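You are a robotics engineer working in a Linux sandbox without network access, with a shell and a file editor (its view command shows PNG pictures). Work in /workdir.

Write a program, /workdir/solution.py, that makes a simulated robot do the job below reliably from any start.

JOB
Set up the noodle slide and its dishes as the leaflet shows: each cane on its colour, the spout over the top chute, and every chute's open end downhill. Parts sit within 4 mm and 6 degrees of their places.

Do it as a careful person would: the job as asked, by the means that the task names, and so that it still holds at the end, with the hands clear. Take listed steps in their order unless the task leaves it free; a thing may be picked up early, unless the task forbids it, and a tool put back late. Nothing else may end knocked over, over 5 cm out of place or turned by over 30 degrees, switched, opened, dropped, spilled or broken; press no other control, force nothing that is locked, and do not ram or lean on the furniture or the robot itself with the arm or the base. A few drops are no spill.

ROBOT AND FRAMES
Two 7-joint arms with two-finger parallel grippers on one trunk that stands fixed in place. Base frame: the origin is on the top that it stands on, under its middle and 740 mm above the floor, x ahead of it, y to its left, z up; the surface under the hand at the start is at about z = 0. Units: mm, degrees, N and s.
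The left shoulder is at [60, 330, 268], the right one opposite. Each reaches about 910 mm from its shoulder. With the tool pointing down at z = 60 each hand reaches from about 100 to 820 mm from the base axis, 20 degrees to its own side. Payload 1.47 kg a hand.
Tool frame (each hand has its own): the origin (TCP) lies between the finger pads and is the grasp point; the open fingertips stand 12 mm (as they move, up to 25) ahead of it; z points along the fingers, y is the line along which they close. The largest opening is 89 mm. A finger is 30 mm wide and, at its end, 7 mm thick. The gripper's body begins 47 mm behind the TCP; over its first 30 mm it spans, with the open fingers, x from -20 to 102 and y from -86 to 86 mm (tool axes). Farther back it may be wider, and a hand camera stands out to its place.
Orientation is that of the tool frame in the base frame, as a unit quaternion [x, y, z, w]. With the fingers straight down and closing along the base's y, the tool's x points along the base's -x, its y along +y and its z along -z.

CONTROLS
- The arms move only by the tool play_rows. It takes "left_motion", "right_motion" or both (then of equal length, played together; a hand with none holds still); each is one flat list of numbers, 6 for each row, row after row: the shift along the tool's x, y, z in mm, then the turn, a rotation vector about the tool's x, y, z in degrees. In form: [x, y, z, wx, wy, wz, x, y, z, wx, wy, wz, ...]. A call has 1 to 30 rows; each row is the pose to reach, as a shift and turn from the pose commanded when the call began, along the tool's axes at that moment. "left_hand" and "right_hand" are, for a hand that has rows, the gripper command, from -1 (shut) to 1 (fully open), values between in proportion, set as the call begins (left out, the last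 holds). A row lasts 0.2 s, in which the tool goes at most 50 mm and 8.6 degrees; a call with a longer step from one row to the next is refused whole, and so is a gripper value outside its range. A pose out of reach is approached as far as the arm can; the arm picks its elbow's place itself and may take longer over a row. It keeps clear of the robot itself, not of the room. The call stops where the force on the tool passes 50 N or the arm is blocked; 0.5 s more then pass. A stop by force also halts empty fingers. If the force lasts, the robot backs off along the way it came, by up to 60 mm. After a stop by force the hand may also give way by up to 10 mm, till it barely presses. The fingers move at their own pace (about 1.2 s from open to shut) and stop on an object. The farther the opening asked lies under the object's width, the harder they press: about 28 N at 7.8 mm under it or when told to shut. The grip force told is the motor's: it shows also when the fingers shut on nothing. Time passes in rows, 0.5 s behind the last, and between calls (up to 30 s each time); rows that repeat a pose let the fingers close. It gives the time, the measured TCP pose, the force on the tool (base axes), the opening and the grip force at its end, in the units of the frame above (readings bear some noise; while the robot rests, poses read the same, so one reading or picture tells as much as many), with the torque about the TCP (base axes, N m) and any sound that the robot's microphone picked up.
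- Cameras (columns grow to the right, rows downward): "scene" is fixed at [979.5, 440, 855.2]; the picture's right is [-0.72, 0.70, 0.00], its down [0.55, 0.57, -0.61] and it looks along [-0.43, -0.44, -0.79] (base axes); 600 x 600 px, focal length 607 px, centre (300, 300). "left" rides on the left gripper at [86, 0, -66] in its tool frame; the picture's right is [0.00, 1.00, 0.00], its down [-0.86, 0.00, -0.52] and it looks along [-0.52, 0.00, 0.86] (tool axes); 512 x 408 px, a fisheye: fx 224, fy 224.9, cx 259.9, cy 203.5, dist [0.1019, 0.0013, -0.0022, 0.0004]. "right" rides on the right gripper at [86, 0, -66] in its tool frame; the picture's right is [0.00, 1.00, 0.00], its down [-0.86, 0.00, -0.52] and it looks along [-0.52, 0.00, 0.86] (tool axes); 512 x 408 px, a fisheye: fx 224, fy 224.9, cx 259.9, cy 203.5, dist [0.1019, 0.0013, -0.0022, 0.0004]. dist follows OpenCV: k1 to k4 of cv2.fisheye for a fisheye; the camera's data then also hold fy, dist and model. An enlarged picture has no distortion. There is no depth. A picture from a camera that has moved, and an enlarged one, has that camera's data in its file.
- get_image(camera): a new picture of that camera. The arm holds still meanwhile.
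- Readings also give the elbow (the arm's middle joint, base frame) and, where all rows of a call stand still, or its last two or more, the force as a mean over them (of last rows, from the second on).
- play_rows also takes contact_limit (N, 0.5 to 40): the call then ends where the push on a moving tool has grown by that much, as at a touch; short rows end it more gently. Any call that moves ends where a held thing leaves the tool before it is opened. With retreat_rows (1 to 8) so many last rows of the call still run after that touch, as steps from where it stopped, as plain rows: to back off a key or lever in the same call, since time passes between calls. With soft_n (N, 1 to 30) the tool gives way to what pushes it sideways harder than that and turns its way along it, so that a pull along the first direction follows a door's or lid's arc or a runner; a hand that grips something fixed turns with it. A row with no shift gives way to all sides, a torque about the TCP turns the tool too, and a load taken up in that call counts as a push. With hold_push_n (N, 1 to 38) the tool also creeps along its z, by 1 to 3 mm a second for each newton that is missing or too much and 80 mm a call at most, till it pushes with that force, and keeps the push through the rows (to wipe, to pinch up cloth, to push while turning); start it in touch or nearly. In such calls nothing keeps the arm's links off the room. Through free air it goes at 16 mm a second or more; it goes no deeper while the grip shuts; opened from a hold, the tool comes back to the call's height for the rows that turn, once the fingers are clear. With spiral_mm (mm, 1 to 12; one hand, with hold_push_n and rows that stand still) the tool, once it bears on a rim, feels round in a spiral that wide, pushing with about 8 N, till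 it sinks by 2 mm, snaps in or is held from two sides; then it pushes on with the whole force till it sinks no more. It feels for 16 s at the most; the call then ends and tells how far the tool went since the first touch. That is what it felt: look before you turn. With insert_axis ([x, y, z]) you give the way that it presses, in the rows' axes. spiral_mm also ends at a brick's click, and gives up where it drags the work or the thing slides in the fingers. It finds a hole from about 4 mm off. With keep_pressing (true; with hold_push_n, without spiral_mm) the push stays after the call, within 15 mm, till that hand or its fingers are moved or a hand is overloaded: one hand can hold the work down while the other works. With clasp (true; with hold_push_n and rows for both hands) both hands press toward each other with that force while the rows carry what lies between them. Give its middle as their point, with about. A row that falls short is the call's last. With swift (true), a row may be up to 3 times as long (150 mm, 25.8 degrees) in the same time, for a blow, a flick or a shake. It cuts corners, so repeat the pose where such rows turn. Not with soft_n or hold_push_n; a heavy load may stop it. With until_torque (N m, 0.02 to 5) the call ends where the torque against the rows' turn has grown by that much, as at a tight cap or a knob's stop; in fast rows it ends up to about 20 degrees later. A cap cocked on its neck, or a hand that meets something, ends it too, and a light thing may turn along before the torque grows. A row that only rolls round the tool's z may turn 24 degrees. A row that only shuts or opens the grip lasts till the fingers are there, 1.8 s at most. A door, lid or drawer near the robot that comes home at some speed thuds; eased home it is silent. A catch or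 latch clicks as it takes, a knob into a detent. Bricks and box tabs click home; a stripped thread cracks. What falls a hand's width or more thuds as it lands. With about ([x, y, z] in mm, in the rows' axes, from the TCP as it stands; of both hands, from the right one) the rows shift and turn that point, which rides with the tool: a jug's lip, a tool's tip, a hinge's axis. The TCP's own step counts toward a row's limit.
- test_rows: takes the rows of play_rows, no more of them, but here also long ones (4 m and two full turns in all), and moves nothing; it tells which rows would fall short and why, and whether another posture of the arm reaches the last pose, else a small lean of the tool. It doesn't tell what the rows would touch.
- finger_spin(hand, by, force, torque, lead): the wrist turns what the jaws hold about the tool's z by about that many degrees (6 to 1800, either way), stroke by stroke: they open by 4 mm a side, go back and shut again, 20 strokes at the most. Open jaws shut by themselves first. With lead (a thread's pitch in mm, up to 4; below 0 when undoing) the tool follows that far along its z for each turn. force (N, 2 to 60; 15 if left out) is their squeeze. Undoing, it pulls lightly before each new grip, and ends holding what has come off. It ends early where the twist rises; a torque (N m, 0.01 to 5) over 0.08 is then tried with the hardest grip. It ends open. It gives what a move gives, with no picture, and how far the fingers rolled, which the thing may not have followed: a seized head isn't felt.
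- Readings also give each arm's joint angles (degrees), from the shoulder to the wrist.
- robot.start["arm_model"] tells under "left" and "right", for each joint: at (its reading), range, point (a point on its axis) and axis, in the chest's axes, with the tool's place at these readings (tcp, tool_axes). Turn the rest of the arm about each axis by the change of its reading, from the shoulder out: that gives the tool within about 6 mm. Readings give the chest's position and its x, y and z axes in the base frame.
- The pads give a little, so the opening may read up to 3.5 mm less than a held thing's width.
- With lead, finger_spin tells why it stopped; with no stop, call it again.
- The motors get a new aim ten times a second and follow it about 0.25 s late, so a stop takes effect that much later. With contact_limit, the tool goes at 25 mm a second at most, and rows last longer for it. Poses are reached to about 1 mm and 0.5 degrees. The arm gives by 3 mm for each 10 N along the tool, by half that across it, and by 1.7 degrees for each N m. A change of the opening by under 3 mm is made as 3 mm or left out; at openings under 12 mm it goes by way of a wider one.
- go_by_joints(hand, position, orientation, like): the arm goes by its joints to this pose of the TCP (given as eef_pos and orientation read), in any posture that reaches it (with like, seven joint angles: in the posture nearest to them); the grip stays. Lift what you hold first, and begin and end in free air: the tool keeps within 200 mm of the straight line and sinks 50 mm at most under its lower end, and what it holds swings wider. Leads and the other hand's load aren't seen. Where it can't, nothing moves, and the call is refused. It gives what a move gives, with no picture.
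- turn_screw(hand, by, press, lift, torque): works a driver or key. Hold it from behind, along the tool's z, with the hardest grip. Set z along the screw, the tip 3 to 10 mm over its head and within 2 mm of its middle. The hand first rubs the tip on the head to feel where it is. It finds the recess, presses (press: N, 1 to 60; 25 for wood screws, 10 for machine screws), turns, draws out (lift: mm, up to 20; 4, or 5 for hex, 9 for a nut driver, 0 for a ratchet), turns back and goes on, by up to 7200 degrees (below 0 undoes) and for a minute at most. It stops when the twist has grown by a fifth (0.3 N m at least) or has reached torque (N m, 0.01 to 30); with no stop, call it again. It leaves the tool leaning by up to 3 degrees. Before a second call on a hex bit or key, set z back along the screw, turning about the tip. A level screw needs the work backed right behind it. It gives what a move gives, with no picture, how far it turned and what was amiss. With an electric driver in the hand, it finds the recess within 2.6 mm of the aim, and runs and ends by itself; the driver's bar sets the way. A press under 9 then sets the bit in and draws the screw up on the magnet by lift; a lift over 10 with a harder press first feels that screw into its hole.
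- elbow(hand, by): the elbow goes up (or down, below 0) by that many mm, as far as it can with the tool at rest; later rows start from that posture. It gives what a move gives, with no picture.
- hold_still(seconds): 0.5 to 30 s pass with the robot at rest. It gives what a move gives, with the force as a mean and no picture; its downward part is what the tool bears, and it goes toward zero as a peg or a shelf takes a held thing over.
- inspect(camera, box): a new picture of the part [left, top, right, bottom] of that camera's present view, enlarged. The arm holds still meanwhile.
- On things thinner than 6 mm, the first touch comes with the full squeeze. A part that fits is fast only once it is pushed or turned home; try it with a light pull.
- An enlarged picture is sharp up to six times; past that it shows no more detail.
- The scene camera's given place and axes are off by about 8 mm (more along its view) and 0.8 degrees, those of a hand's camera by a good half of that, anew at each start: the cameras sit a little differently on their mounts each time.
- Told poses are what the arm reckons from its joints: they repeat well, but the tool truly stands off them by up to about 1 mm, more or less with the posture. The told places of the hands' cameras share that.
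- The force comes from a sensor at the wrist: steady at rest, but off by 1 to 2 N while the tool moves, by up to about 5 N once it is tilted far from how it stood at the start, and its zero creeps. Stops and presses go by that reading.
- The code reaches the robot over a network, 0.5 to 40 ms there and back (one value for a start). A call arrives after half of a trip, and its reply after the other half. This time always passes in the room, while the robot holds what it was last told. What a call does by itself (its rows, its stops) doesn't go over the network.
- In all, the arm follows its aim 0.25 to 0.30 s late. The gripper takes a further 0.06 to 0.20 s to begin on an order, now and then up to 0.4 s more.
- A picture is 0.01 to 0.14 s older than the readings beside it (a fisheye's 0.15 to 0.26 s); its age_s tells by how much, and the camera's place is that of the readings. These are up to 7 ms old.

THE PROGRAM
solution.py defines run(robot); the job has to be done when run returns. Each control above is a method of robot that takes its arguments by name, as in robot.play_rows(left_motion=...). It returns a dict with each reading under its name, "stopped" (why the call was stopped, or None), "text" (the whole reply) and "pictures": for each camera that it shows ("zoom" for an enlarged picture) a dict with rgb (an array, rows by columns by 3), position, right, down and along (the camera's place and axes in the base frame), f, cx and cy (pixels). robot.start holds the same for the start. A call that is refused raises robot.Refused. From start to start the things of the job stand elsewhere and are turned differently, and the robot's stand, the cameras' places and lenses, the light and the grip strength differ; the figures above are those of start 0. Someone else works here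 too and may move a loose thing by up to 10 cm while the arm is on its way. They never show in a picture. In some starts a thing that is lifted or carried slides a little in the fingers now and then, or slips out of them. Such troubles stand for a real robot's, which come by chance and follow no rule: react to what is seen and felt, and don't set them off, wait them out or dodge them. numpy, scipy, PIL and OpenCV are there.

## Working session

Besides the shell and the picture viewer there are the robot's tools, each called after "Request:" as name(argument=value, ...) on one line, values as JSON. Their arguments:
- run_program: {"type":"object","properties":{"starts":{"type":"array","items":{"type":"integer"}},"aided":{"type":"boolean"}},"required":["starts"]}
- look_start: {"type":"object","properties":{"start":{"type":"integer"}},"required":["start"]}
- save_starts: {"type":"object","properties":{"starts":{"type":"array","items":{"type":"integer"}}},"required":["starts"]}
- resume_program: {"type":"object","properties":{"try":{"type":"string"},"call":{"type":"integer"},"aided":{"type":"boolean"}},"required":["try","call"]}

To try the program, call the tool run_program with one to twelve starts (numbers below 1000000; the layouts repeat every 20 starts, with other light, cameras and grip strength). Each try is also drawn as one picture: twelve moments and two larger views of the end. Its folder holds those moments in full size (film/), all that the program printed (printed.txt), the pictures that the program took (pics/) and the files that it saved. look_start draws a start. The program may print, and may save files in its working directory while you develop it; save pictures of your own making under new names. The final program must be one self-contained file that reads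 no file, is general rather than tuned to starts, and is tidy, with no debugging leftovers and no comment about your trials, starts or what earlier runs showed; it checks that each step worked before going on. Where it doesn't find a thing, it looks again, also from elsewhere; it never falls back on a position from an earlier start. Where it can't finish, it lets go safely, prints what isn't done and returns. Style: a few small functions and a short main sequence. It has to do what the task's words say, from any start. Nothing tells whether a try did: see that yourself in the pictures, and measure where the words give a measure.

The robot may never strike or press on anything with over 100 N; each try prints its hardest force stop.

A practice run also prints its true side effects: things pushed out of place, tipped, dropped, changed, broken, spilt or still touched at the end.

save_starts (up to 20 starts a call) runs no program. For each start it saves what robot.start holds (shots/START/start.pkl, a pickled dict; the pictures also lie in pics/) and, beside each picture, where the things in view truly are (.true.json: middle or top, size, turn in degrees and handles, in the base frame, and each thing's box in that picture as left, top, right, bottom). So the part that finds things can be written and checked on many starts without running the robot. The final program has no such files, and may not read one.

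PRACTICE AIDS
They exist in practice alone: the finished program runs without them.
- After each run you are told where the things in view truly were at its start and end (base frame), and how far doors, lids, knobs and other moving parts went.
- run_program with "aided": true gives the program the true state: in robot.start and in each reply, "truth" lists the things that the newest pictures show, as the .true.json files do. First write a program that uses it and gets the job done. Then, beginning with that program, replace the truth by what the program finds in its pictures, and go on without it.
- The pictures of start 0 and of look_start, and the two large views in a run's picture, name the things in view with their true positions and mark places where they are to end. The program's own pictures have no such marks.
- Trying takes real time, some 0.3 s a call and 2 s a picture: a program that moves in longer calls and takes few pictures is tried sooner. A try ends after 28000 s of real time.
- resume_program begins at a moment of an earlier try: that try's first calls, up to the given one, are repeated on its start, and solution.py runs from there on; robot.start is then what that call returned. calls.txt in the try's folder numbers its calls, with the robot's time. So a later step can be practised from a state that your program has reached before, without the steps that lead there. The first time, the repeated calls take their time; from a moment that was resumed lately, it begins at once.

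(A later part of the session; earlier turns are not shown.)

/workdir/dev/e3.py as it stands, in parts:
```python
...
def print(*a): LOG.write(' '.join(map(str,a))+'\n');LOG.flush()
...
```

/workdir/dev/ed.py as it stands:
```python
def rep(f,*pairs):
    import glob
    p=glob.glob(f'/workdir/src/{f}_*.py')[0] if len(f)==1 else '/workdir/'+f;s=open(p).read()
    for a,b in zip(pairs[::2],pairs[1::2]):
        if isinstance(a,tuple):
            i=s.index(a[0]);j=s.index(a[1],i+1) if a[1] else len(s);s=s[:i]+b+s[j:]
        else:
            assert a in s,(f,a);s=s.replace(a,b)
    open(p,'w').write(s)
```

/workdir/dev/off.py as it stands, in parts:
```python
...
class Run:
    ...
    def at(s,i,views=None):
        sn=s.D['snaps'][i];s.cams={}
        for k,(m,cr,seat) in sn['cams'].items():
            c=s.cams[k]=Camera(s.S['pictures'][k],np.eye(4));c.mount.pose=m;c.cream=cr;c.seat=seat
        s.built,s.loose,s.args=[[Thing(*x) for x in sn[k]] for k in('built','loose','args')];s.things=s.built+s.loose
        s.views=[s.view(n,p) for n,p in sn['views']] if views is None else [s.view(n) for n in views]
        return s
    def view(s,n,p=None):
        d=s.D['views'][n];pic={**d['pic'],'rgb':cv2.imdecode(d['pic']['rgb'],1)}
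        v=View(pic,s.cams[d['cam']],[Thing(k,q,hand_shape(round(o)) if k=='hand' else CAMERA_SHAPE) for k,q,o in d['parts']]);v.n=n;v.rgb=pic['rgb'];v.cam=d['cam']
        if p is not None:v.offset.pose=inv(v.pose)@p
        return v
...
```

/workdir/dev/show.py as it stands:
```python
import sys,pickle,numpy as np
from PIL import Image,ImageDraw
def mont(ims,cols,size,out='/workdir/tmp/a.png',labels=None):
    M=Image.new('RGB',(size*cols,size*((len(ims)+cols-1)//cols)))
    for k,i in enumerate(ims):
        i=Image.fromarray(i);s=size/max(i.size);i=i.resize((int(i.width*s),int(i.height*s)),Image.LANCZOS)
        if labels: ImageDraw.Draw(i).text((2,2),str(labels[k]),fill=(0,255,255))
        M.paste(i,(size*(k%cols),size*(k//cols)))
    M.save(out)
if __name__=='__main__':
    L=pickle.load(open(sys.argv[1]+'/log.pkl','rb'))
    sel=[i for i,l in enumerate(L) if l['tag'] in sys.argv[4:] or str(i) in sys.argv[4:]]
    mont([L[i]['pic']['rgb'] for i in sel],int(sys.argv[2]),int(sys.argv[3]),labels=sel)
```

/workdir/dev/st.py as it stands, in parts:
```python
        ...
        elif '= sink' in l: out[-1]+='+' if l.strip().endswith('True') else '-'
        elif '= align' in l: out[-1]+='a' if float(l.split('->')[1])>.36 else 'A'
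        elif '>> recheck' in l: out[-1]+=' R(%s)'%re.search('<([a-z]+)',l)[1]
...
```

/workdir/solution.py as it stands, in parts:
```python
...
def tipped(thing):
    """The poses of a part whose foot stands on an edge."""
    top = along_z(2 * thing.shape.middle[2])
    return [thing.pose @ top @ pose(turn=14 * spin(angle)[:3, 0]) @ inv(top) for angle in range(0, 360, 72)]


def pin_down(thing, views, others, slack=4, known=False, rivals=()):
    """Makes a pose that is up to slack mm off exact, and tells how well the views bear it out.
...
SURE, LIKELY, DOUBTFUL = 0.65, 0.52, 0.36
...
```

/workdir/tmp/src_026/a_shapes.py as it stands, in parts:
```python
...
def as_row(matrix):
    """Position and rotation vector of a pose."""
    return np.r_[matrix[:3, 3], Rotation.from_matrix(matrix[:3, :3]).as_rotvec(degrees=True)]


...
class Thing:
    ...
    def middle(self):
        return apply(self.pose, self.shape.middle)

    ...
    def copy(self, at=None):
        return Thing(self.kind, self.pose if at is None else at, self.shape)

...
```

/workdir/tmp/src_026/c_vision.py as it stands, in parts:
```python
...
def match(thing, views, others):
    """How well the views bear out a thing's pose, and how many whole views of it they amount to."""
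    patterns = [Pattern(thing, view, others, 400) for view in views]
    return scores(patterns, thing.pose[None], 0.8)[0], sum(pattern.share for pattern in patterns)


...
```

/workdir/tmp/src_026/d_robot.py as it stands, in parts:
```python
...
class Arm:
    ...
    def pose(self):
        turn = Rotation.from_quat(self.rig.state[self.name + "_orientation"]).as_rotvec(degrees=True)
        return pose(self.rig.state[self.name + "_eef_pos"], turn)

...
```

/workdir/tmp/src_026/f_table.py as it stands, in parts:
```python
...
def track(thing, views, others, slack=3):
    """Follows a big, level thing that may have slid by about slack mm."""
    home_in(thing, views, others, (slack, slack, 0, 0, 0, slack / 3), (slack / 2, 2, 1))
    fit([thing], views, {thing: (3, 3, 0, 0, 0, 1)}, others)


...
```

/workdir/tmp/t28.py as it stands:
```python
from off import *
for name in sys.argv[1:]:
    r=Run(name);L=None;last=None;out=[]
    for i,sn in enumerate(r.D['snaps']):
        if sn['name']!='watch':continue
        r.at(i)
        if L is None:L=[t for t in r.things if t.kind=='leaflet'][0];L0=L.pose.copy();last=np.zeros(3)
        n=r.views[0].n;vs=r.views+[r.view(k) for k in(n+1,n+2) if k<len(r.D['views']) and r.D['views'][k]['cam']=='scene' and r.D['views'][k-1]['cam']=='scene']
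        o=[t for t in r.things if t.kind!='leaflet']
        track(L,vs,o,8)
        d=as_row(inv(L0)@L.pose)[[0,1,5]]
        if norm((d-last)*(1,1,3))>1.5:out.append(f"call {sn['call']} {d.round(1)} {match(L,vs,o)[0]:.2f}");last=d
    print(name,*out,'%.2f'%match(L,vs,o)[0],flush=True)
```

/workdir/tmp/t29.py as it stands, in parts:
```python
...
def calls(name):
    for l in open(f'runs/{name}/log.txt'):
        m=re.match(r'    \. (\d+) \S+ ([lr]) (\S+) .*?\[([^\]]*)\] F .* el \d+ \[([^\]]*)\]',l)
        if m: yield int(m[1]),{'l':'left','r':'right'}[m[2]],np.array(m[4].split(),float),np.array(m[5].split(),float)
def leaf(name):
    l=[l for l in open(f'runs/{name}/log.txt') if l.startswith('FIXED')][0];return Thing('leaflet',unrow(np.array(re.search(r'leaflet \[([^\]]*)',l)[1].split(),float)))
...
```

View /workdir/tmp/a.png

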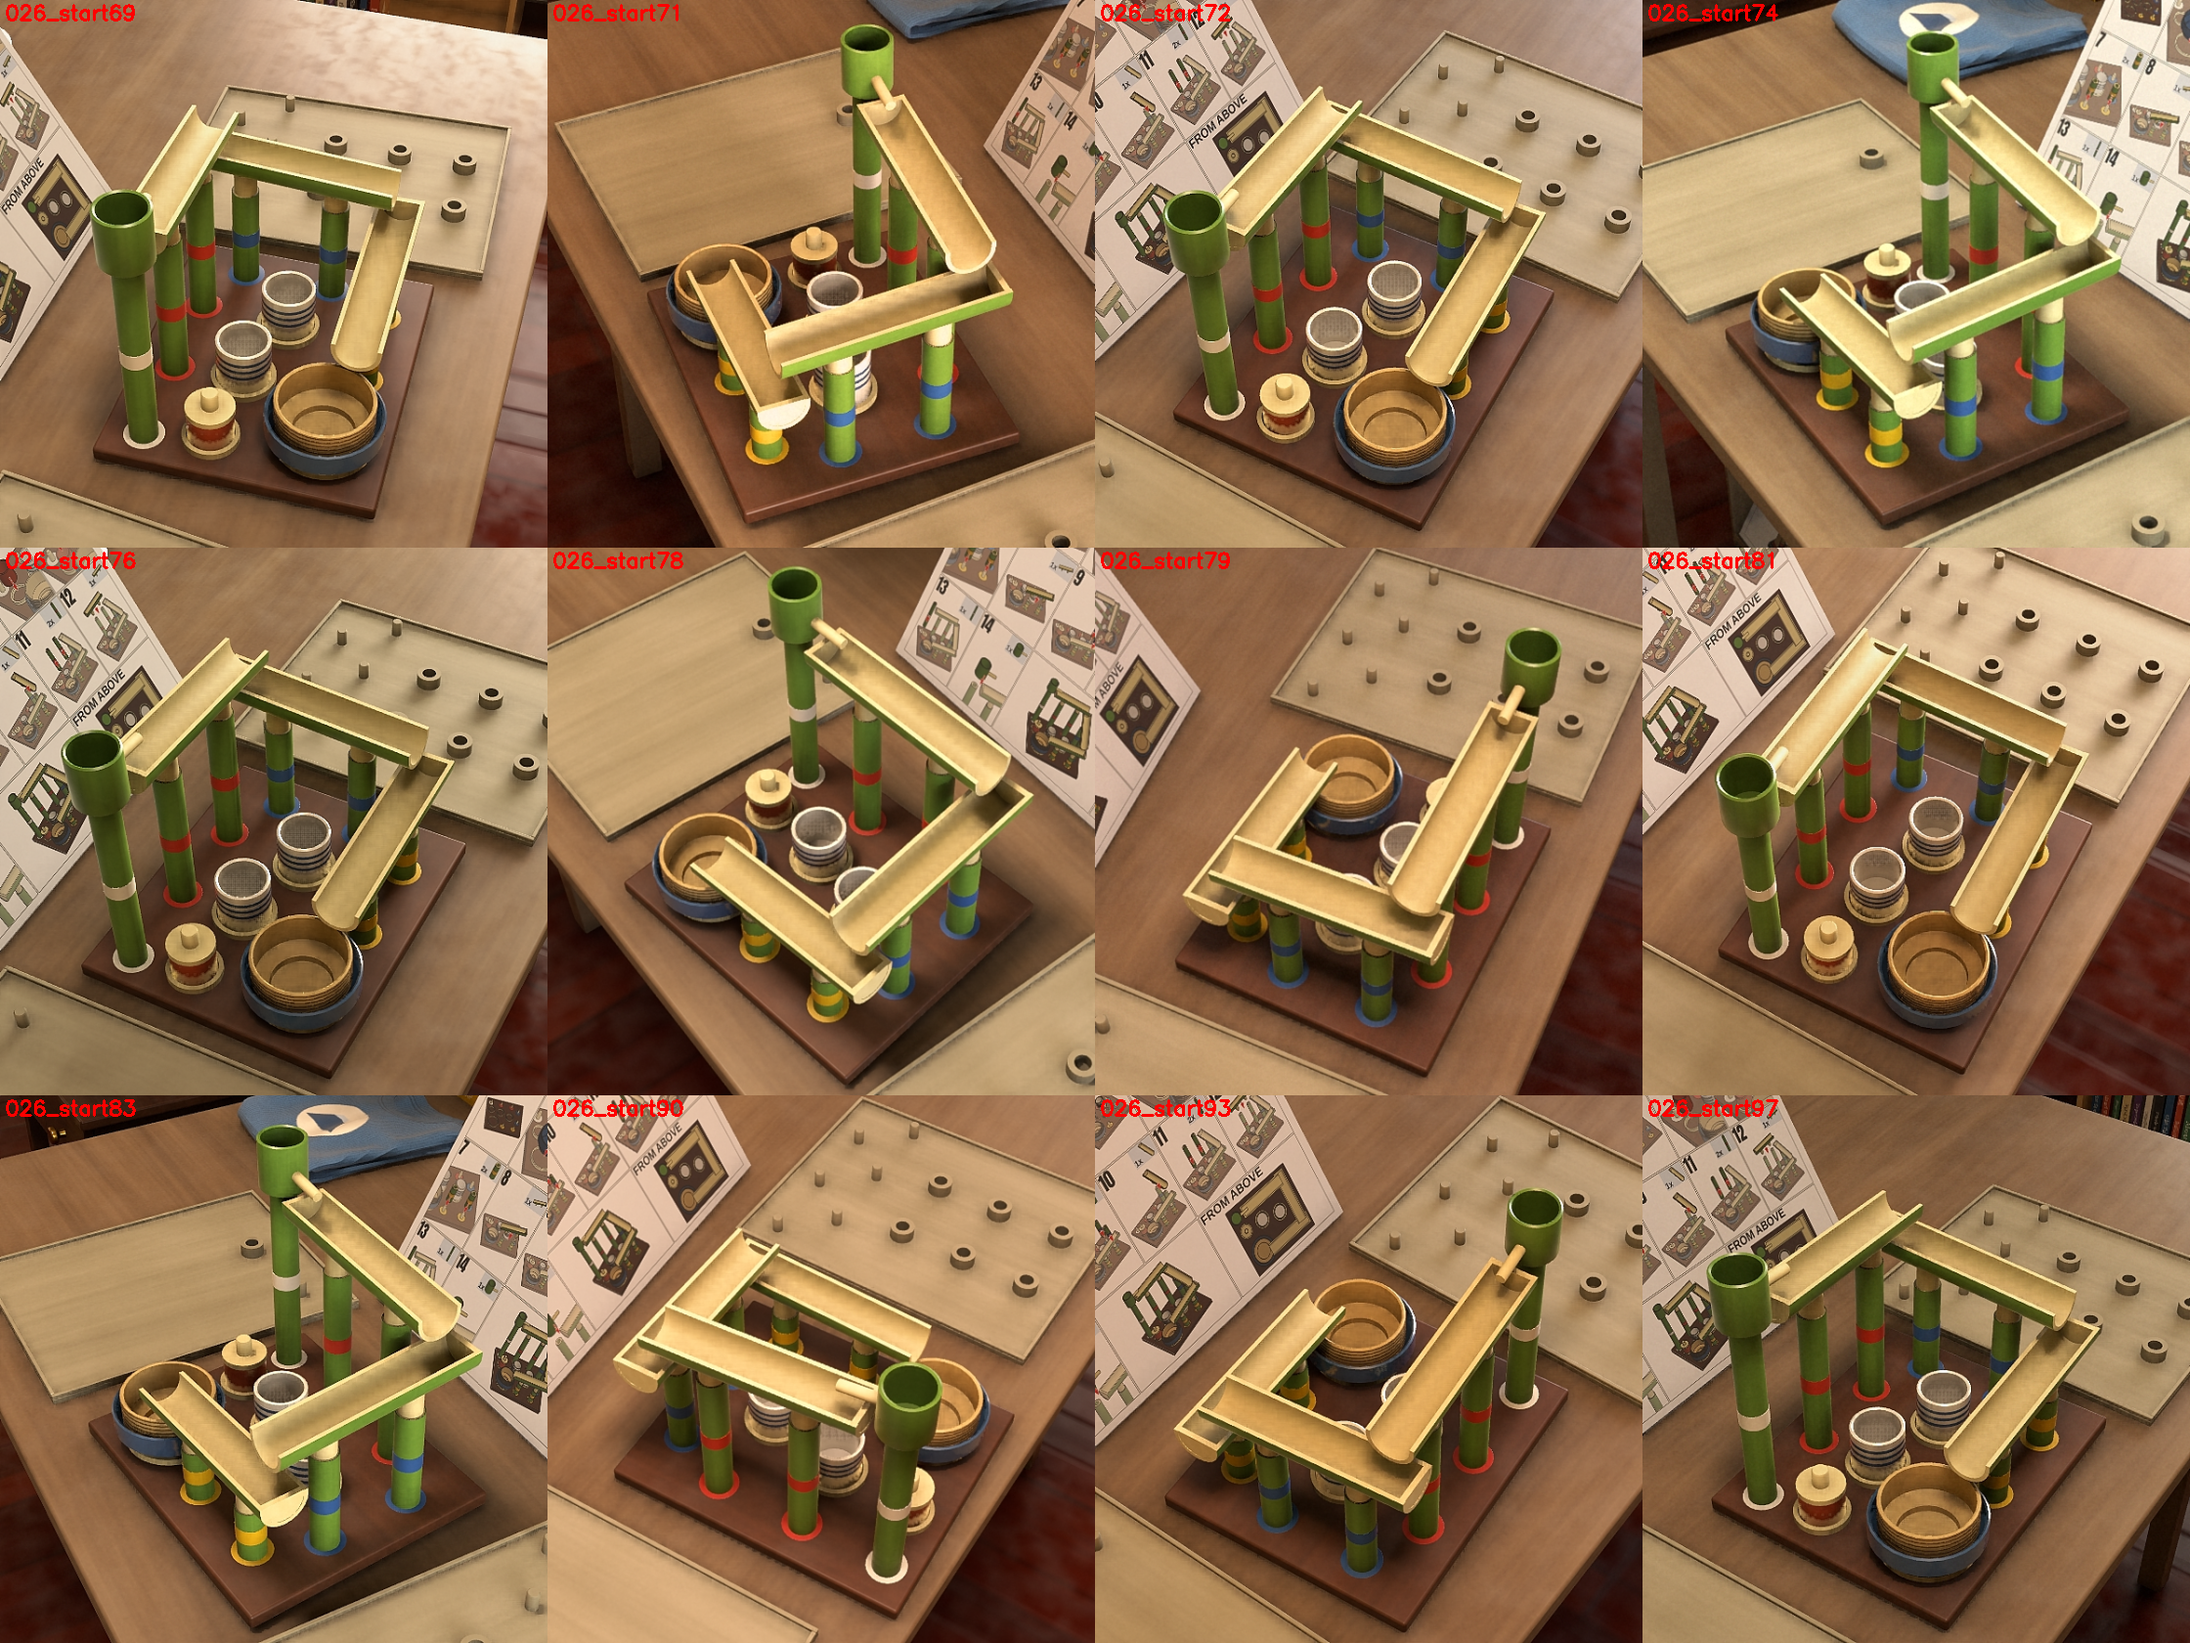

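```bash
cd /workdir && cat dev/st.py lq; sed -i "s/float(l.split('->')\[1\])/float(l.split('->')[1].split()[0])/" dev/st.py; ./py dev/st.py $(ls runs | grep 026_) | cut -c1-800 | sed 's/END.*//'; ./py tmp/t28.py 026_start83 026_start90 026_start93
```

```text
import re,sys,subprocess
for run in sys.argv[1:]:
    L=subprocess.run(['./lg',run,'all'],capture_output=True,text=True).stdout.splitlines();out=[]
    for i,l in enumerate(L):
        if l.startswith('>> advance'): out.append('%d:%s '%(i+1,re.search('<([a-z]+)',l)[1]))
        elif not out: continue
        elif '= sink' in l: out[-1]+='+' if l.strip().endswith('True') else '-'
        elif '= align' in l: out[-1]+='a' if float(l.split('->')[1])>.36 else 'A'
        elif '>> recheck' in l: out[-1]+=' R(%s)'%re.search('<([a-z]+)',l)[1]
        elif '>> search' in l: out[-1]+='S'
        elif '>> review' in l: out.append('%d:review'%(i+1))
        elif '!! advance' in l or 'Error' in l: out[-1]+='!'+l[11:40]
        elif l.startswith('END'): out.append(l)
    print(run,'; '.join(o for o in out if not o.endswith(' a+a')))
#!/bin/bash
# lq RUN a b : compact events
./lg $1 $2 $3 400 | grep -v 'go_by_joints\|^>> study\|= study' | sed -E 's/= plan_move.*PLAN/PLAN/; s/ (te|true-est) (\[[^]]*\]) tilt ([0-9]+) yaw [-0-9.]+/ te\2/g; s/ el [0-9]+ \[[^]]*\]//; s/(= sink).*->/\1/; s/(>> advance s[0-9]+ call [0-9]+ <[a-z ]+).*/\1/' | if [ -z "$4" ]; then grep -v '^ [0-9]'; else cat; fi | cut -c1-190
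026_start69 97:basin a-a; 130:basket a-a; 161:cup a-a; 191:cup a-a; 222:pot a-a; 250:lid !it slipped out of the fingersS; 279:lid a-a; 311:yellow a-a; 341:yellow a-a; 370:chute  R(chute)!the fingers did not get hold ; 404:chute aa-a; 437:blue a-a; 465:blue !it slipped out of the fingersS; 505:blue a-a R(blue); 551:blue a-a R(blue); 593:blue aa-a; 626:chute a-a; 657:red a-a; 688:red a-a; 715:chute a-a; 744:white a-a; 776:spout a-------aa---a; 845:review; 
026_start71 97:basin a-a R(spout)S; 170:basket a-a; 198:cup a-a; 228:cup a-a; 259:pot a-a; 288:lid a-a; 319:yellow a-a; 347:yellow a-a; 376:chute a-a; 408:blue a-a; 436:blue a-a; 464:chute a-a; 494:red a-a; 523:red a-a; 550:chute a-a; 579:white aa-a; 612:spout a-a R(spout); 657:spout a-a; 686:review; 
026_start72 104:basin a-a; 136:basket a-a; 168:cup a-a; 200:cup aa-a; 228:pot a------a; 278:lid a--a; 313:yellow a-a; 342:yellow a-a; 370:chute  R(chute)!it was not where it had been ; 397:chute a-a; 428:blue a-a; 454:blue a-a; 482:chute aa-a; 514:red a-a; 545:red a-a; 572:chute a---a; 609:white aa-a; 642:spout aa-a; 672:review; 
026_start74 120:basin a-a; 150:basket a-a; 181:cup a-a; 212:cup a-a; 242:pot a-a; 269:lid a-a; 299:yellow a-a; 327:yellow a-a; 357:chute a----a; 400:blue a-a; 430:blue a-a; 457:chute aa-a; 490:red a-a; 518:red a-a; 545:chute a-a; 574:white a-a; 606:spout aa-a; 638:review; 
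026_start76 102:basin a-a; 136:basket a-a; 168:cup a-a; 200:cup a-a; 230:pot a-a; 259:lid a-a; 290:yellow a-a; 318:yellow a-a; 348:chute a-a; 380:blue a-a; 406:blue a-a; 436:chute a-a; 467:red a-a; 498:red a-a; 525:chute a-a; 554:white a-a; 585:spout a-a; 612:review; 
026_start78 125:basin a-a; 157:basket a-a; 188:cup  R(cup)!it was not where it had been S; 223:cup a-a; 252:cup a-a; 283:pot a-a; 309:lid a-a; 339:yellow a-a; 367:yellow a-a; 397:chute a-a; 428:blue a-a; 456:blue a-a; 483:chute aa-a; 515:red a-a; 543:red a-a; 570:chute aa-a; 600:white a-a; 632:spout a-a R(spout); 670:spout a-a; 698:review; 
026_start79 104:basin a-a; 138:basket  R(basket)!the fingers did not get hold S; 174:basket a-a; 202:cup a-a; 233:cup a-a; 260:pot a-a; 291:lid a-a; 321:yellow a-a; 350:yellow  R(yellow)!no hand can take it; 366:yellow  R(yellow)!no hand can take it; 387:yellow  R(yellow)!no hand can take it; 408:yellow  R(yellow)!no hand can take it; 429:yellow  R(yellow)!no hand can take it; 450:yellow  R(yellow)!no hand can take it; 471:yellow  R(yellow)!no hand can take it; 492:yellow  R(yellow)!it is not to be foundSS; 543:yellow a-a; 575:chute a-a; 604:blue aa-a; 635:blue a-a; 665:chute aa-a; 698:red a-a; 728:red a-a; 760:chute a-a; 793:white a--a; 828:spout  R(spout)!the fingers did not get hold ; 861:spout a-a; 890:review; 
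026_start81 113:basin a-a; 147:basket a-a; 174:cup a-a; 206:cup a-a; 234:pot a-a; 261:lid a-a; 291:yellow a-a; 318:yellow a-a; 346:chute a-a; 378:blue a-a; 407:blue a-a; 438:chute a---a; 476:red a-a; 507:red a-a; 535:chute a-a; 563:white a-a; 595:spout a-a R(spout); 637:spout a---a R(spout); 683:review; 
026_start83 128:basin a-a; 158:basket a-a; 189:cup a-a R(spout)S; 260:cup a-a; 290:pot a-a; 317:lid a-a; 350:yellow a-a; 378:yellow a-a; 404:chute aa-a; 437:blue a-a; 464:blue a-a; 496:chute a-a; 526:red a-a; 556:red a-a; 583:chute a-a; 611:white a-a; 643:spout a-a R(spout); 688:spout a-a; 717:review; 
026_start90 143:basin a-a; 176:basket  R(basket)!it was not where it had been S; 207:basket a-a; 234:cup a-a; 265:cup a-a; 297:pot a-a; 324:lid a-a; 351:yellow a-a; 377:yellow a-a; 404:chute a-a; 435:blue a-a; 466:blue a-a; 495:chute aa-a; 523:red a-a; 555:red a-a; 586:chute a-a; 615:white a-a; 646:spout a-a; 675:review; 
026_start93 105:basin a-a; 139:basket a-a; 169:cup a-a; 199:cup a-a; 228:pot a-a; 258:lid a-a; 289:yellow a-a; 321:yellow a-a; 352:chute a-a; 385:blue a-a; 414:blue a-a; 442:chute a-a; 471:red a-a; 498:red a-a; 525:chute a-a; 558:white a-a R(white); 599:spout a-a R(spout); 642:spout aa-a; 676:review; 
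026_start97 101:basin a-a; 134:basket a-a; 163:cup a-a; 192:cup a-a; 222:pot a-a; 249:lid a-a; 281:yellow a-a; 308:yellow a-a; 337:chute a-a; 368:blue a-a; 400:blue a-a; 428:chute a-a; 458:red a-a; 486:red a-a; 513:chute a-a; 542:white a-a; 574:spout aaaa-a R(spout); 625:spout aaa--a R(spout); 672:review; 
026_start83 call 708 [0.3 2.  0.4] 0.98 0.98
026_start90 call 141 [  4.  -20.5   0.7] 0.97 0.99
026_start93 call 103 [4.7 0.6 1.1] 0.98 call 690 [15.   0.2  4.1] 0.99 0.99
```

```bash
cd /workdir && cat lg; sed -i "s/l.strip().endswith('True')/'-> True' in l/" dev/st.py; ./lq 026_start79 349 388 | cut -c1-170;  ./lq 026_start79 492 575 | cut -c1-170; ./lq 026_start79 1 104 | grep ' + ' | cut -c1-90; ./py - <<'E'
__name__='x'
exec(open('tmp/t29.py').read())
for name,a,b in(('026_start90',0,141),('026_start93',0,103),('026_start93',650,690)):
    print(name,*[(n,h[0],p[:5].astype(int).tolist(),j.astype(int).tolist()) for n,h,p,j in calls(name) if j[0]<-22 and a<=n<=b],sep='\n  ')
E
```

```text
#!/bin/bash
# lg RUN -> setbacks with line numbers ; lg RUN a b [width] -> those lines
f(){ sed -E 's/ +/ /g; s/\[ /[/g; s/ \]/]/g; s/(left|right) joints allow.*//; s/\. /  /g; s/\.\]/]/g; s/ +/ /g; s/ \((left|right) hand\): the force on the tool changed.*/ touch/; s/contact_limit/cl/; s/hand position like orientation//; s/true-est/te/; s/ cpu [0-9.]+//' /workdir/runs/$1/log.txt; }
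if [ -z "$2" ]; then f $1 | grep -n '!!\|END\|MISSING\|Error\|>> advance' | sed -E 's/>> advance s[0-9]+ call [0-9]+//; s/advance//; s/<([a-z ]+) \[.*/\1/' | cut -c1-90 | tr '\n' ';'; echo; elif [ "$2" = all ]; then f $1; else f $1 | sed -n "$2,$3p" | cut -c1-${4:-150}; fi
 = base s123 v109 moved [0.08, 0.14, -0.06] 0.79 0.61 0.91 0.90 0.91 0.44 0.89 0.68
>> advance s124 call 358 <yellow cane 
>> recheck s126 call 358 <yellow cane [301.7 -158.6 0.4 11.3 -3.3 -88] >
 = pin_down s128-129 <yellow cane [293.4 -162.2 5.9 20.4 -0.3 -84.3] > v112,v113,v114 -> 0.85 m396
 + <yellow cane [293.4 -162.2 5.9 20.4 -0.3 -84.3] > loose
!! plan_move no hand can take it
!! advance no hand can take it
 = base s131 v115 moved [0.01, 0.01, 0.01] 0.80 0.60 0.92 0.89 0.91 0.47 0.89 0.67
>> advance s132 call 371 <yellow cane 
>> recheck s134 call 371 <yellow cane [293.4 -162.2 5.9 20.4 -0.3 -84.3] >
 = pin_down s136-137 <yellow cane [285.2 -161.5 13.6 31.8 -0.7 -82.7] > v118,v119,v120,v121,v122 -> 0.52 m396
 + <yellow cane [285.2 -161.5 13.6 31.8 -0.7 -82.7] > loose
!! plan_move no hand can take it
!! advance no hand can take it
 = base s139 v123 moved [-0.0, -0.0, -0.0] 0.79 0.61 0.92 0.90 0.91 0.47 0.89 0.68
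>> advance s140 call 391 <yellow cane 
>> recheck s142 call 391 <yellow cane [285.2 -161.5 13.6 31.8 -0.7 -82.7] >
>> advance s180 call 491 <yellow cane 
>> recheck s182 call 491 <yellow cane [292.7 -139.6 9.9 19.5 -21 -87] >
 = pin_down s184-185 <yellow cane [282.2 -132.3 19.8 32.5 -26.7 -86] > v166,v167,v168,v169,v170 -> 0.34 m396
!! plan_move it is not to be found
!! advance it is not to be found
 = base s187 v171 moved [-0.04, -0.03, -0.01] 0.79 0.60 0.91 0.89 0.91 0.47 0.89 0.67
>> search s188 call 522 v174,v175,v176,v177 [301.2 -148.8 0] 150
>> search s189 call 536 v178,v179,v180,v181 [350 -40 0] 220
 = pin_down s191-192 <yellow cane [475.1 113.7 5.9 0.1 0.5 163.3] > v182,v183,v184 -> 0.64 m525
 + <yellow cane [475.1 113.7 5.9 0.1 0.5 163.3] > loose
>> advance s194 call 547 <yellow cane 
 PLAN left <yellow cane [475.1 113.7 5.9 0.1 0.5 163.3] > w 24/34 seatc 0 src [473.6 112.1 60.3 6.1 7.3 -128.2] roll 84 dst [506.7 -117.5 70.4 -4.3 -9 64.7] roll 286 m525
 = pin_down s197-198 <yellow cane [475.9 115.3 4.6 -0.1 0.2 159] > v185,v186 3 -> 0.78 m525
 = pin_down s199-200 <yellow cane [474.8 114.6 5.1 -0.1 0.1 161.5] > v187 3 -> 0.79 m525
 = align s201-202 <yellow cane [506.8 -118.7 48.9 -0.2 0.3 -11.2] > v188,v189 3 -> 0.76 m525
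 = sink True m525
 = align s205-206 <yellow cane [505.8 -120.3 16 -0.4 0.3 -8.6] > v190,v191 -> 0.63 m525
 + <yellow cane [505.8 -120.3 16 -0.4 0.3 -8.6] > BUILT [0.2 -0.4 0 -0.4 0.3 0]
 = base s207 v192 moved [0.06, 0.05, 0.03] 0.79 0.59 0.91 0.89 0.91 0.46 0.89 0.68 0.67
>> advance s208 call 580 <chute 
 + <lid [362.4 -481.6 -0.7 0.3 0.2 -92.4] > loose
 + <basin [649.5 -354.4 5.4 0.1 -0.2 -90.3] > loose
 + <cup [514.5 -430.8 6.8 0.4 -0.4 -91.6] > loose
 + <basket [649.2 -475 4.8 0.3 -0.1 -86.4] > loose
 + <cup [544.3 -334.8 5.8 0.7 -0.2 -88.2] > loose
 + <white cane [439.8 -328.9 6.9 -0 -0.3 -95.2] > loose
 + <pot [440.6 -510 4 -0.2 0.3 -88.7] > loose
 + <spout [435.3 -393 8 -4.6 -22.4 -112.4] > loose
 + <yellow cane [301.7 -158.6 0.4 11.3 -3.3 -88] > loose
 + <blue cane [317.2 115.6 0.1 -0 -0 -90.2] > loose
 + <red cane [476.4 273.7 5.9 -0.1 0.1 -90] > loose
 + <blue cane [482.4 161.5 6.2 0.3 0.2 -89] > loose
 + <red cane [430.8 234 6 0.2 0.1 -90.8] > loose
 + <yellow cane [338.4 174.2 0.4 0 -0.1 -89.2] > loose
 + <chute [539.4 173.4 5.9 0.2 0.4 89.7] > loose
 + <chute [607.5 173.7 6.6 -0.3 -0 89.8] > loose
 + <chute [674.7 173.3 6.4 0.6 0.1 89.8] > loose
026_start90
  (45, 'r', [329, -520, 360, 0, 0], [-32, -28, -2, 121, 0, 86, -129])
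  (67, 'r', [490, -516, 316, -9, 32], [-40, 21, 6, 77, 20, 109, -145])
  (69, 'r', [524, -472, 332, -4, 21], [-29, 12, 3, 84, 17, 97, -93])
  (78, 'r', [387, -430, 355, -1, 12], [-27, -21, 1, 116, 11, 91, 4])
  (79, 'r', [330, -457, 361, 7, 6], [-35, -37, 1, 129, 11, 85, 38])
  (133, 'l', [451, 417, 323, -13, -20], [-30, 1, 9, 99, 14, 100, -144])
026_start93
  (42, 'r', [416, -312, 311, -36, 22], [-25, 13, 17, 92, 16, 119, -147])
  (44, 'l', [330, 519, 359, 0, 0], [-32, -28, -2, 121, 0, 86, -128])
  (69, 'r', [496, -402, 341, -23, 23], [-27, 21, 11, 72, 14, 117, -87])
  (71, 'r', [443, -413, 345, -16, 14], [-23, 0, 5, 95, 9, 104, -36])
  (88, 'l', [342, 463, 356, 0, -3], [-24, -30, -2, 124, 2, 87, -134])
  (102, 'l', [330, 519, 360, 0, 0], [-32, -28, -2, 121, -1, 86, -128])
026_start93
  (660, 'r', [363, -444, 300, 14, 0], [-27, -42, 2, 144, 8, 65, -29])
  (671, 'r', [522, -62, 284, 49, -11], [-43, -37, 75, 135, -43, 17, -52])
```

```bash
cd /workdir && cat > tmp/t32.py <<'E'
from off import *
out=[]
for d in sorted(glob.glob('runs/02[26]_*')):
    try:r=Run(d[5:])
    except Exception:continue
    S=r.D['snaps']
    for i,sn in enumerate(S):
        if sn['name']=='pin_down end' and S[i-2]['name']=='study':
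            r.at(i);t=r.args[0];sc,sh=match(t,r.views,r.things);out.append((round(sh,2),round(sc,2),len(r.views),d[-2:],i,t.kind,t.middle.round()))
for o in sorted(out,key=lambda o:o[0])[:24]:print(*o)
print(len(out))
E
./py tmp/t32.py
```

```text
0.09 0.85 3 79 129 yellow cane [ 302. -162.   29.]
0.14 0.59 3 79 10 yellow cane [ 307. -160.   25.]
0.15 0.34 5 79 185 yellow cane [ 296. -144.   37.]
0.17 0.75 5 79 161 yellow cane [ 297. -155.   36.]
0.18 0.64 5 79 177 yellow cane [ 301. -149.   32.]
0.21 0.59 5 79 145 yellow cane [ 299. -162.   35.]
0.26 0.66 5 79 169 yellow cane [ 299. -153.   34.]
0.27 0.52 5 79 137 yellow cane [ 299. -162.   34.]
0.43 0.54 5 79 153 yellow cane [ 304. -155.   30.]
1.64 0.18 3 85 22 basin [ 668. -236.   10.]
2.13 0.16 3 66 50 basket [ 649. -369.   17.]
2.13 0.08 3 79 36 basket [ 654. -467.   25.]
2.17 0.72 3 66 15 yellow cane [428. 283.  29.]
2.3 0.61 3 81 289 spout [ 523. -123.  215.]
2.34 0.67 3 73 15 yellow cane [371. 363.  25.]
2.36 0.09 3 90 60 basket [ 622. -402.   25.]
2.42 0.16 3 64 271 red cane [516.  -0.  87.]
2.42 0.68 3 72 6 pot [ 520. -417.   18.]
2.42 0.67 3 90 10 pot [ 468. -409.   19.]
2.43 0.69 5 64 281 red cane [482. -47.  27.]
2.44 0.64 3 77 6 pot [ 519. -408.   20.]
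2.46 0.66 3 78 19 yellow cane [424. 165.  31.]
2.5 0.74 3 67 11 yellow cane [419. 156.  30.]
2.63 0.6 3 70 27 yellow cane [361. 227.  30.]
136
```

```bash
cd /workdir && ./py - <<'E'
__name__='x'
exec(open('tmp/t29.py').read())
r=Run('026_start90');S=r.D['snaps'];i0=[i for i,sn in enumerate(S) if sn['name']=='watch'][0];r.at(i0)
L=leaf('026_start90');L0=L.pose.copy()
cs=[(int(l.split()[0]),l.split()[2]) for l in open('runs/026_start90/calls.txt') if l.split()[0].isdigit()];vc=[c for c,k in cs if 'inspect' in k]
for n in range(8,r.views[0].n):
    v=r.view(n);t=L.copy(L0.copy());sc,sh=match(t,[v],[])
    if sh>.15: track(t,[v],[],10);print(vc[n],v.cam,round(sh,2),round(sc,2),as_row(inv(L0)@t.pose)[[0,1,5]].round(1),round(match(t,[v],[])[0],2))
for n,h,p,j in calls('026_start90'):
    if h=='left' and 34<n<142: print(n,p[:5].astype(int).tolist(),j.astype(int).tolist(),end=' | ')
E
```

```text
Traceback (most recent call last):
  File "<stdin>", line 8, in <module>
IndexError: list index out of range
```

```bash
cd /workdir && sed -n 5,8p runs/026_start90/calls.txt | cut -c1-100; ./py - <<'E'
__name__='x'
exec(open('tmp/t29.py').read())
r=Run('026_start90');S=r.D['snaps'];i0=[i for i,sn in enumerate(S) if sn['name']=='watch'][0];r.at(i0)
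L=leaf('026_start90');L0=L.pose.copy()
vc=[int(l.split()[0]) for l in open('runs/026_start90/calls.txt') if 'inspect' in l]
for n in range(8,r.views[0].n):
    v=r.view(n);t=L.copy(L0.copy());sc,sh=match(t,[v],[])
    if sh>.15: track(t,[v],[],10);print(vc[n],v.cam,round(sh,2),round(sc,2),as_row(inv(L0)@t.pose)[[0,1,5]].round(1),round(match(t,[v],[])[0],2))
for n,h,p,j in calls('026_start90'):
    if h=='left' and 34<n<142: print(n,p[:5].astype(int).tolist(),j[:5].astype(int).tolist(),end=' | ')
E
```

```text
5 6.2 s inspect
6 8.9 s inspect
7 10.4 s go_by_joints
8 12.0 s go_by_joints
35 scene 1.0 0.95 [ 1.3 -1.2 -0.1] 0.95
38 left 0.91 0.98 [ 0.  -0.4 -0. ] 0.98
43 right 0.72 0.94 [-1.7  2.   0.1] 0.97
46 scene 0.41 0.93 [ 1.4 -1.2  0.2] 0.92
48 right 0.18 0.96 [ 1.5  1.7 -0. ] 0.96
53 right 0.35 0.85 [ 1.8 -4.9 -0. ] 0.83
56 right 0.31 0.98 [0.5 0.2 0.3] 0.98
61 right 0.21 0.96 [ 1.2 -3.6 -0.7] 0.97
64 right 0.28 0.98 [1.7 0.3 0.1] 0.99
65 scene 0.21 0.95 [ 0.5 -1.   0.8] 0.98
91 scene 0.38 0.93 [1.8 0.  0.1] 0.93
93 left 0.46 0.98 [ 0.4  1.1 -0.2] 0.98
97 left 0.55 0.97 [ 1.   2.2 -0.2] 0.97
100 left 0.41 0.99 [ 2.1  0.1 -0.1] 0.99
36 [403, 326, 340, -17, -7] [9, -10, -11, 108, 4] | 37 [441, 193, 311, -40, -16] [-12, 21, 22, 83, 19] | 39 [416, 281, 330, -26, -10] [-5, 0, 5, 100, 11] | 40 [378, 415, 360, 0, 0] [-13, -28, -1, 121, 0] | 92 [374, 301, 345, 1, -14] [4, -33, -7, 129, 10] | 94 [392, 313, 337, 10, -12] [0, -37, -4, 135, 10] | 95 [407, 323, 331, 18, -10] [0, -41, -4, 141, 10] | 96 [419, 332, 326, 24, -8] [0, -43, -4, 146, 9] | 98 [456, 292, 330, 18, 0] [17, -31, -9, 134, -9] | 99 [565, 170, 340, 0, 25] [37, 21, -12, 72, -18] | 101 [525, 211, 339, -1, 17] [21, 6, 0, 91, -15] | 102 [467, 268, 336, -2, 4] [16, -10, -5, 109, -4] | 103 [409, 325, 334, -3, -8] [-2,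 -21, -1, 120, 7] | 104 [360, 375, 332, -4, -19] [-6, -26, -12, 124, 11] | 106 [405, 370, 338, -3, -17] [-7, -19, -8, 118, 13] | 107 [445, 367, 344, -1, -15] [-5, -14, -7, 112, 12] | 110 [429, 363, 337, -3, -17] [-4, -15, -9, 114, 13] | 111 [416, 360, 332, -5, -18] [-2, -16, -11, 116, 13] | 113 [472, 357, 339, -3, -17] [-5, -7, -6, 107, 15] | 114 [514, 355, 345, -2, -15] [-6, 0, -4, 98, 15] | 117 [482, 349, 342, -3, -17] [-6, -5, -5, 104, 16] | 118 [405, 333, 335, -6, -21] [4, -18, -15, 118, 15] | 119 [339, 320, 329, -9, -25] [3, -29, -16, 128, 16] | 121 [401, 293, 335, -7, -22] [8, -20, -14, 120, 17] | 122 [453, 270, 341, -6, -19] [10, -11, -12, 111, 17] | 125 [467, 298, 333, -7, -28] [10, -5, -21, 108, 25] | 126 [478, 322, 326, -8, -35] [7, 0, -25, 104, 32] | 128 [542, 262, 334, -7, -27] [-21, 8, 17, 92, 25] | 129 [597, 210, 340, -7, -20] [-9, 19, 16, 75, 16] | 132 [531, 304, 332, -10, -20] [-21, 8, 15, 90, 17] | 133 [451, 417, 323, -13, -20] [-30, 1, 9, 99, 14] | 135 [471, 409, 335, -6, -16] [-9, -2, -9, 101, 13] | 136 [487, 402, 346, 0, -13] [-9, -5, -7, 103, 12] | 139 [433, 407, 352, 0, -6] [-14, -17, -1, 113, 6] | 140 [378, 414, 359, 0, 0] [-12, -28, -1, 122, 0] | 
```

```bash
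cd /workdir && sed -i "s/ cpu \[0-9.\]+\/\//\ cpu [0-9.]+( m[0-9]+)?\/\//" lg; ./lq 026_start71 1 170 | grep -v basin | grep 'spout\|search' | cut -c1-150; echo; ./lq 026_start83 1 260 | grep 'spout\|search' | cut -c1-150; echo; ./lq 026_start69 776 845 | cut -c1-200; ./lq 026_start69 370 403 1 | grep -v '^ [0-9]* [0-9.]* [lr] [0-9]* \[' | cut -c1-170;  ./lq 026_start79 828 860 1 | cut -c1-170; ./lq 026_start79 138 173 1 | cut -c1-170
```

```text
>> search s3 call 53 v11,v12,v13,v14 [470 -350 0] 290
 = pin_down s9-10 <spout [366.1 -327.4 0.4 17.8 5.3 13.4] > v18,v19,v20,v21,v22 -> 0.57
 + <spout [366.1 -327.4 0.4 17.8 5.3 13.4] > loose
>> search s12 call 90 v23,v24,v25,v26 [470 270 0] 290
>> recheck s28 call 132 <spout [366.1 -327.4 0.4 17.8 5.3 13.4] >
 = pin_down s30-31 <spout [365.8 -343.7 -0 10.6 24.2 14.7] > v40,v41,v42,v43,v44 -> 0.08
>> search s33 call 161 v45,v46,v47,v48 [389.5 -321.3 0] 150
 = pin_down s35-36 <spout [369.8 -312.1 22.2 9.6 56.5 -9.7] > v49,v50,v51,v52,v53 -> 0.70
 + <spout [369.8 -312.1 22.2 9.6 56.5 -9.7] > loose

>> search s3 call 55 v11,v12,v13,v14 [470 -350 0] 290
 = pin_down s9-10 <spout [361.6 -299.5 0.5 13.9 12.3 38.3] > v18,v19,v20,v21,v22 -> 0.63
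 + <spout [361.6 -299.5 0.5 13.9 12.3 38.3] > loose
>> search s12 call 92 v23,v24,v25,v26 [470 270 0] 290
>> recheck s72 call 224 <spout [361.6 -299.5 0.5 13.9 12.3 38.3] >
 = pin_down s74-75 <spout [364.7 -316.3 13.6 13 40.7 37.7] > v72,v73,v74,v75,v76 -> 0.07
>> search s77 call 253 v77,v78,v79,v80 [380.2 -284.1 0] 150
 = pin_down s79-80 <spout [352.1 -278.8 20.1 -1.4 57.3 1.3] > v81,v82,v83,v84,v85 -> 0.71
 + <spout [352.1 -278.8 20.1 -1.4 57.3 1.3] > loose

>> advance s315 call 798 <spout 
 PLAN right <spout [419 -340.7 23.1 -48.2 -27.5 127.4] > w 42/64 seatc 0 src [388.2 -364.3 53.4 7.4 19 22] roll 136 dst [504.7 -182.7 228.9 -36.9 33.1 -41.9] roll 250
 = pin_down s318-319 <spout [418.6 -339.1 19.8 -48.1 -28 127.8] > v254,v255 3 -> 0.72
 = pin_down s320-321 <spout [418.2 -339.3 19.7 -47.9 -28.6 128] > v256 3 -> 0.81
 = align s322-323 <spout [488.6 -168.3 208.3 0.6 -1.1 89.3] > v257,v258 3 -> 0.59
 = sink False
 = sink False
 = sink False
 = sink False
 = sink False
 = sink False
 = sink False
 = align s338-339 <spout [489.3 -170 279.7 -1.1 1.6 140.7] > v259,v260 3 -> 0.53
 = align s340-341 <spout [490 -169.9 208.9 -0.7 -0 91.7] > v261,v262 6 -> 0.58
 = sink False
 = sink False
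 = sink True
 = align s348-349 <spout [490 -169.3 185 -0.5 0.4 94.5] > v263,v264 -> 0.65
 + <spout [490 -169.3 185 -0.5 0.4 94.5] > BUILT [-0.4 -0.6 1 0.4 0.5 2.7]
 = base s350 v265 moved [-0.05, -0.05, -0.04] 0.84 0.47 0.85 0.88 0.92 0.50 0.89 0.35 0.45 0.89 0.85 0.86 0.71 0.81 0.82 0.82 0.87 0.64
>> review s351 call 859 
>> advance s135 call 380 <chute 
 PLAN left <chute [602.5 234 5 -0.2 0.7 92.6] > w 40/50 seatc 0 src [602.4 233 52 -0.2 9.3 92.6] roll 286 dst [641.9 -16.9 101 0.3 -9.9 -88.3] roll 120
 381 624.00 l 1 left_hand [330.5 519.1 359.7 0.2 -0 -95.1] F [-0.4 -0.9 -0.1] w 49.6 
 = pin_down s138-139 <chute [602.3 236.3 4 -0.4 0.7 92.7] > v120,v121 3 -> 0.89
 391 638.70 l 11 cl [601.8 235.5 51 -0.2 9.4 92.7] F [-0.6 -0.9 0] w 49.6 
 = pin_down s140-141 <chute [605 237.4 -4 -0.5 0.3 92.6] > v122 3 -> 0.77
>> recheck s142 call 393 <chute [602.5 234 5 -0.2 0.7 92.6] >
 400 652.40 l 1 left_hand [574.4 391.7 322.8 -5.7 -37.3 -141.1] F [0 -1 -0.2] w 88.7 
 = pin_down s144-145 <chute [602.2 235.2 5.3 -0.5 0.3 92.7] > v123,v124,v125 -> 0.86
 + <chute [602.2 235.2 5.3 -0.5 0.3 92.7] > loose
!! advance the fingers did not get hold of it
 = base s147 v126 moved [0.01, 0.03, -0.01] 0.88 0.47 0.89 0.88 0.90 0.52 0.90 0.66 0.72
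>> advance s326 call 840 <spout 
 PLAN right <spout [435.3 -393 8 -4.6 -22.4 -112.4] > w 42/64 seatc 0 src [428.2 -416.3 63.6 14.3 20 -15.6] roll 165 dst [664 -20.1 244.6 9.9 1.4 7.9] roll 200
 841 1545.50 r 1 right_hand [330.3 -519.2 359.9 0 -0.3 94.9] F [0.7 0 -0.7] w 64.4 
 845 1551.60 r 6 [416.2 -434 106.8 14.2 20 -15.3] F [0.7 -0.6 -1] w 64.4 
 = pin_down s329-330 <spout [435.3 -391.7 4.4 -4.7 -22.9 -112.6] > v277,v278 3 -> 0.66
 848 1553.70 r 2 [416.4 -432.5 103.5 14.7 20.5 -16.1] F [0.7 -0.5 -1.1] w 64.4 
 849 1556.40 r 11 cl [428.6 -415.7 60 14.7 20.5 -16.1] F [0.8 -0.5 -1] w 64.4 
 = pin_down s331-332 <spout [434.8 -391.3 4.6 -4.5 -23.7 -134] > v279 3 -> 0.77
 851 1558.50 r 5 [416.2 -433.2 102.9 14.7 20.4 -16] F [0.9 -0.4 -0.8] w 64.4 
>> recheck s333 call 851 <spout [435.3 -393 8 -4.6 -22.4 -112.4] >
 852 1559.90 r 4 [415.9 -433 260.3 14.7 20.3 -16.2] F [0.8 -0.9 -1.3] w 64.4 
 855 1564.00 r 1 right_hand [573.8 -442.3 360.2 -8.6 11.3 25.9] F [1 -0.6 -1.3] w 88.4 
 = pin_down s335-336 <spout [435.3 -393.1 6.4 -4.8 -21.7 -113.1] > v280,v281,v282,v283,v284 -> 0.73
 + <spout [435.3 -393.1 6.4 -4.8 -21.7 -113.1] > loose
!! advance the fingers did not get hold of it
 = base s338 v285 moved [-0.02, 0.0, -0.03] 0.80 0.56 0.91 0.91 0.87 0.23 0.87 0.51 0.63 0.87 0.69 0.70 0.73 0.64 0.55 0.91 0.79
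>> advance s28 call 139 <basket 
 PLAN right <basket [649.2 -475 4.8 0.3 -0.1 -86.4] > w 80/89 seatc 0 src [649.4 -475.1 53.4 -0.3 0.1 -104.8] roll 271 dst [524.2 -45.8 67.7 0 -0 -49.2] roll 261
 140 259.90 r 1 right_hand [331.1 -519.2 359.7 0.1 -0.2 94.9] F [0.6 -0.1 -0.5] w 88.4 
 146 270.40 r 6 [650.2 -474.8 101.1 -0.4 0.1 -104.8] F [0.6 -0.1 -0.3] w 88.4 
 = pin_down s31-32 <basket [648.8 -476.3 4.9 0.1 0.2 -89] > v40,v41 3 -> 0.53
 149 271.90 r 2 [649 -475.4 101.5 -0.1 -0.4 -104.8] F [0.8 -0.1 -0.1] w 88.4 
 150 274.60 r 11 cl [649.4 -476.8 62 -0.2 -0.3 -104.8] F [0.6 -0.8 0.9] w 88.7 stopped in row 11 touch
 151 276.30 r 6 [649.2 -476.7 109.3 -0.1 -0.4 -104.8] F [0.6 -0.3 -0.3] w 88.4 
>> recheck s33 call 151 <basket [649.2 -475 4.8 0.3 -0.1 -86.4] >
 152 278.00 r 4 [648.5 -476.9 261.5 -0.1 -0.4 -104.8] F [0.8 -0.2 -0.1] w 88.4 
 = pin_down s35-36 <basket [649.5 -462.3 3.7 11.5 -12.4 -87.2] > v42,v43,v44 -> 0.08
!! advance the fingers did not get hold of it
 = base s38 v45 moved [0.0, 0.0, 0.0] 0.83 0.84
>> search s39 call 176 v48,v49,v50,v51 [649.3 -475.1 0] 150
 + <basket [595.2 -434.6 5.7 0.4 -0.8 -2.1] > loose
```

```bash
cd /workdir && ./py - <<'E'
from ed import rep
rep('f','''        return pin_down(thing, views, self.things, rivals=tipped(thing)) > LIKELY
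''','''        pin_down(thing, views, self.things, rivals=tipped(thing))
        score, shown = match(thing, views, self.things)
        return score > LIKELY and shown > 0.7
''','''MIDDLE = np.array''','''# Where to look first.
MIDDLE = np.array''')
E
./build final; awk 'length>120{print FILENAME":"FNR": "$0}' src/*.py; python3 -m pyflakes solution.py 2>&1 | head
```

```text
1714 solution.py
src/a_shapes.py:114:         return Solid(f"{self.skin} {self.cut}", self.low, self.high, self.lines, self.outer, self.bore, change @ self.at)
src/c_vision.py:208:             for item, frame, sign in ((thing, thing.pose, 1), (view.mount, view.pose, -1), (view.offset, view.pose, -1)):
src/d_robot.py:41:         return self.tool(np.r_[apply(pose(self.shoulder) @ spin(self.side * self.outward), (330, 0, 0))[:2], 360], -UP, 50)
src/d_robot.py:89:         """What speaks against these poses, whatever stands about. With a straight wrist the tool strays from its way."""
src/d_robot.py:151:         reply = self.rig.call("go_by_joints", hand=self.name, position=end[:3, 3].tolist(), like=np.array(like).tolist(),
src/d_robot.py:189:         self.cameras = {name: Camera(robot.start["pictures"][name], self.carrier(name)) for name in (*self.arms, "scene")}
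src/e_plan.py:126:         self.turns = at @ [spin(angle) for angle in ((0, 180) if thing.kind == "chute" else first + np.arange(0, 360, 15))]
src/f_table.py:77:         self.built, self.loose = ([known for known in group if known is not thing] for group in (self.built, self.loose))
src/f_table.py:143:             return np.r_[np.ravel([v.project(apply(base.pose, marks)) - seen for v, seen in pixels.items()]), values[3:]]
src/f_table.py:199:             spots = np.vstack([spots, above[(KDTree(cloud).query(above, distance_upper_bound=25)[0] < 25) | (above[:, 2] < 22)]])
src/f_table.py:211:                         guessed = [(home_in(thing, views, self.things, (5, 5, 5, *thing.shape.turns(8).clip(0, 15))), thing)
src/f_table.py:246:             [solid.moved(into @ thing.pose) for thing in (self.base, *self.built) for solid in thing.shape.solids], 3.5))
src/f_table.py:275:         fit([self.base, *self.built], views, {view.offset: (1.5, 1.5, 1, 0.15, 0.15, 0.15) for view in views}, self.things)
src/g_steps.py:11:         cloud = cloud_of(other for other in table.things if other is not tray and (other is not thing or thing.lean < 15))
src/g_steps.py:22:         best = (floor.clip(0, 15) + room.clip(0, 150) / 15 - 30 * (norm((spots - thing.middle)[:, :2], axis=1) < 50)).argmax()
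src/g_steps.py:114:         if table.align(held, views, slid(held, arm.pose), slack) < DOUBTFUL or not is_near(held.pose, arm.held.pose, 40, 50):
python3.13: No module named pyflakes
```

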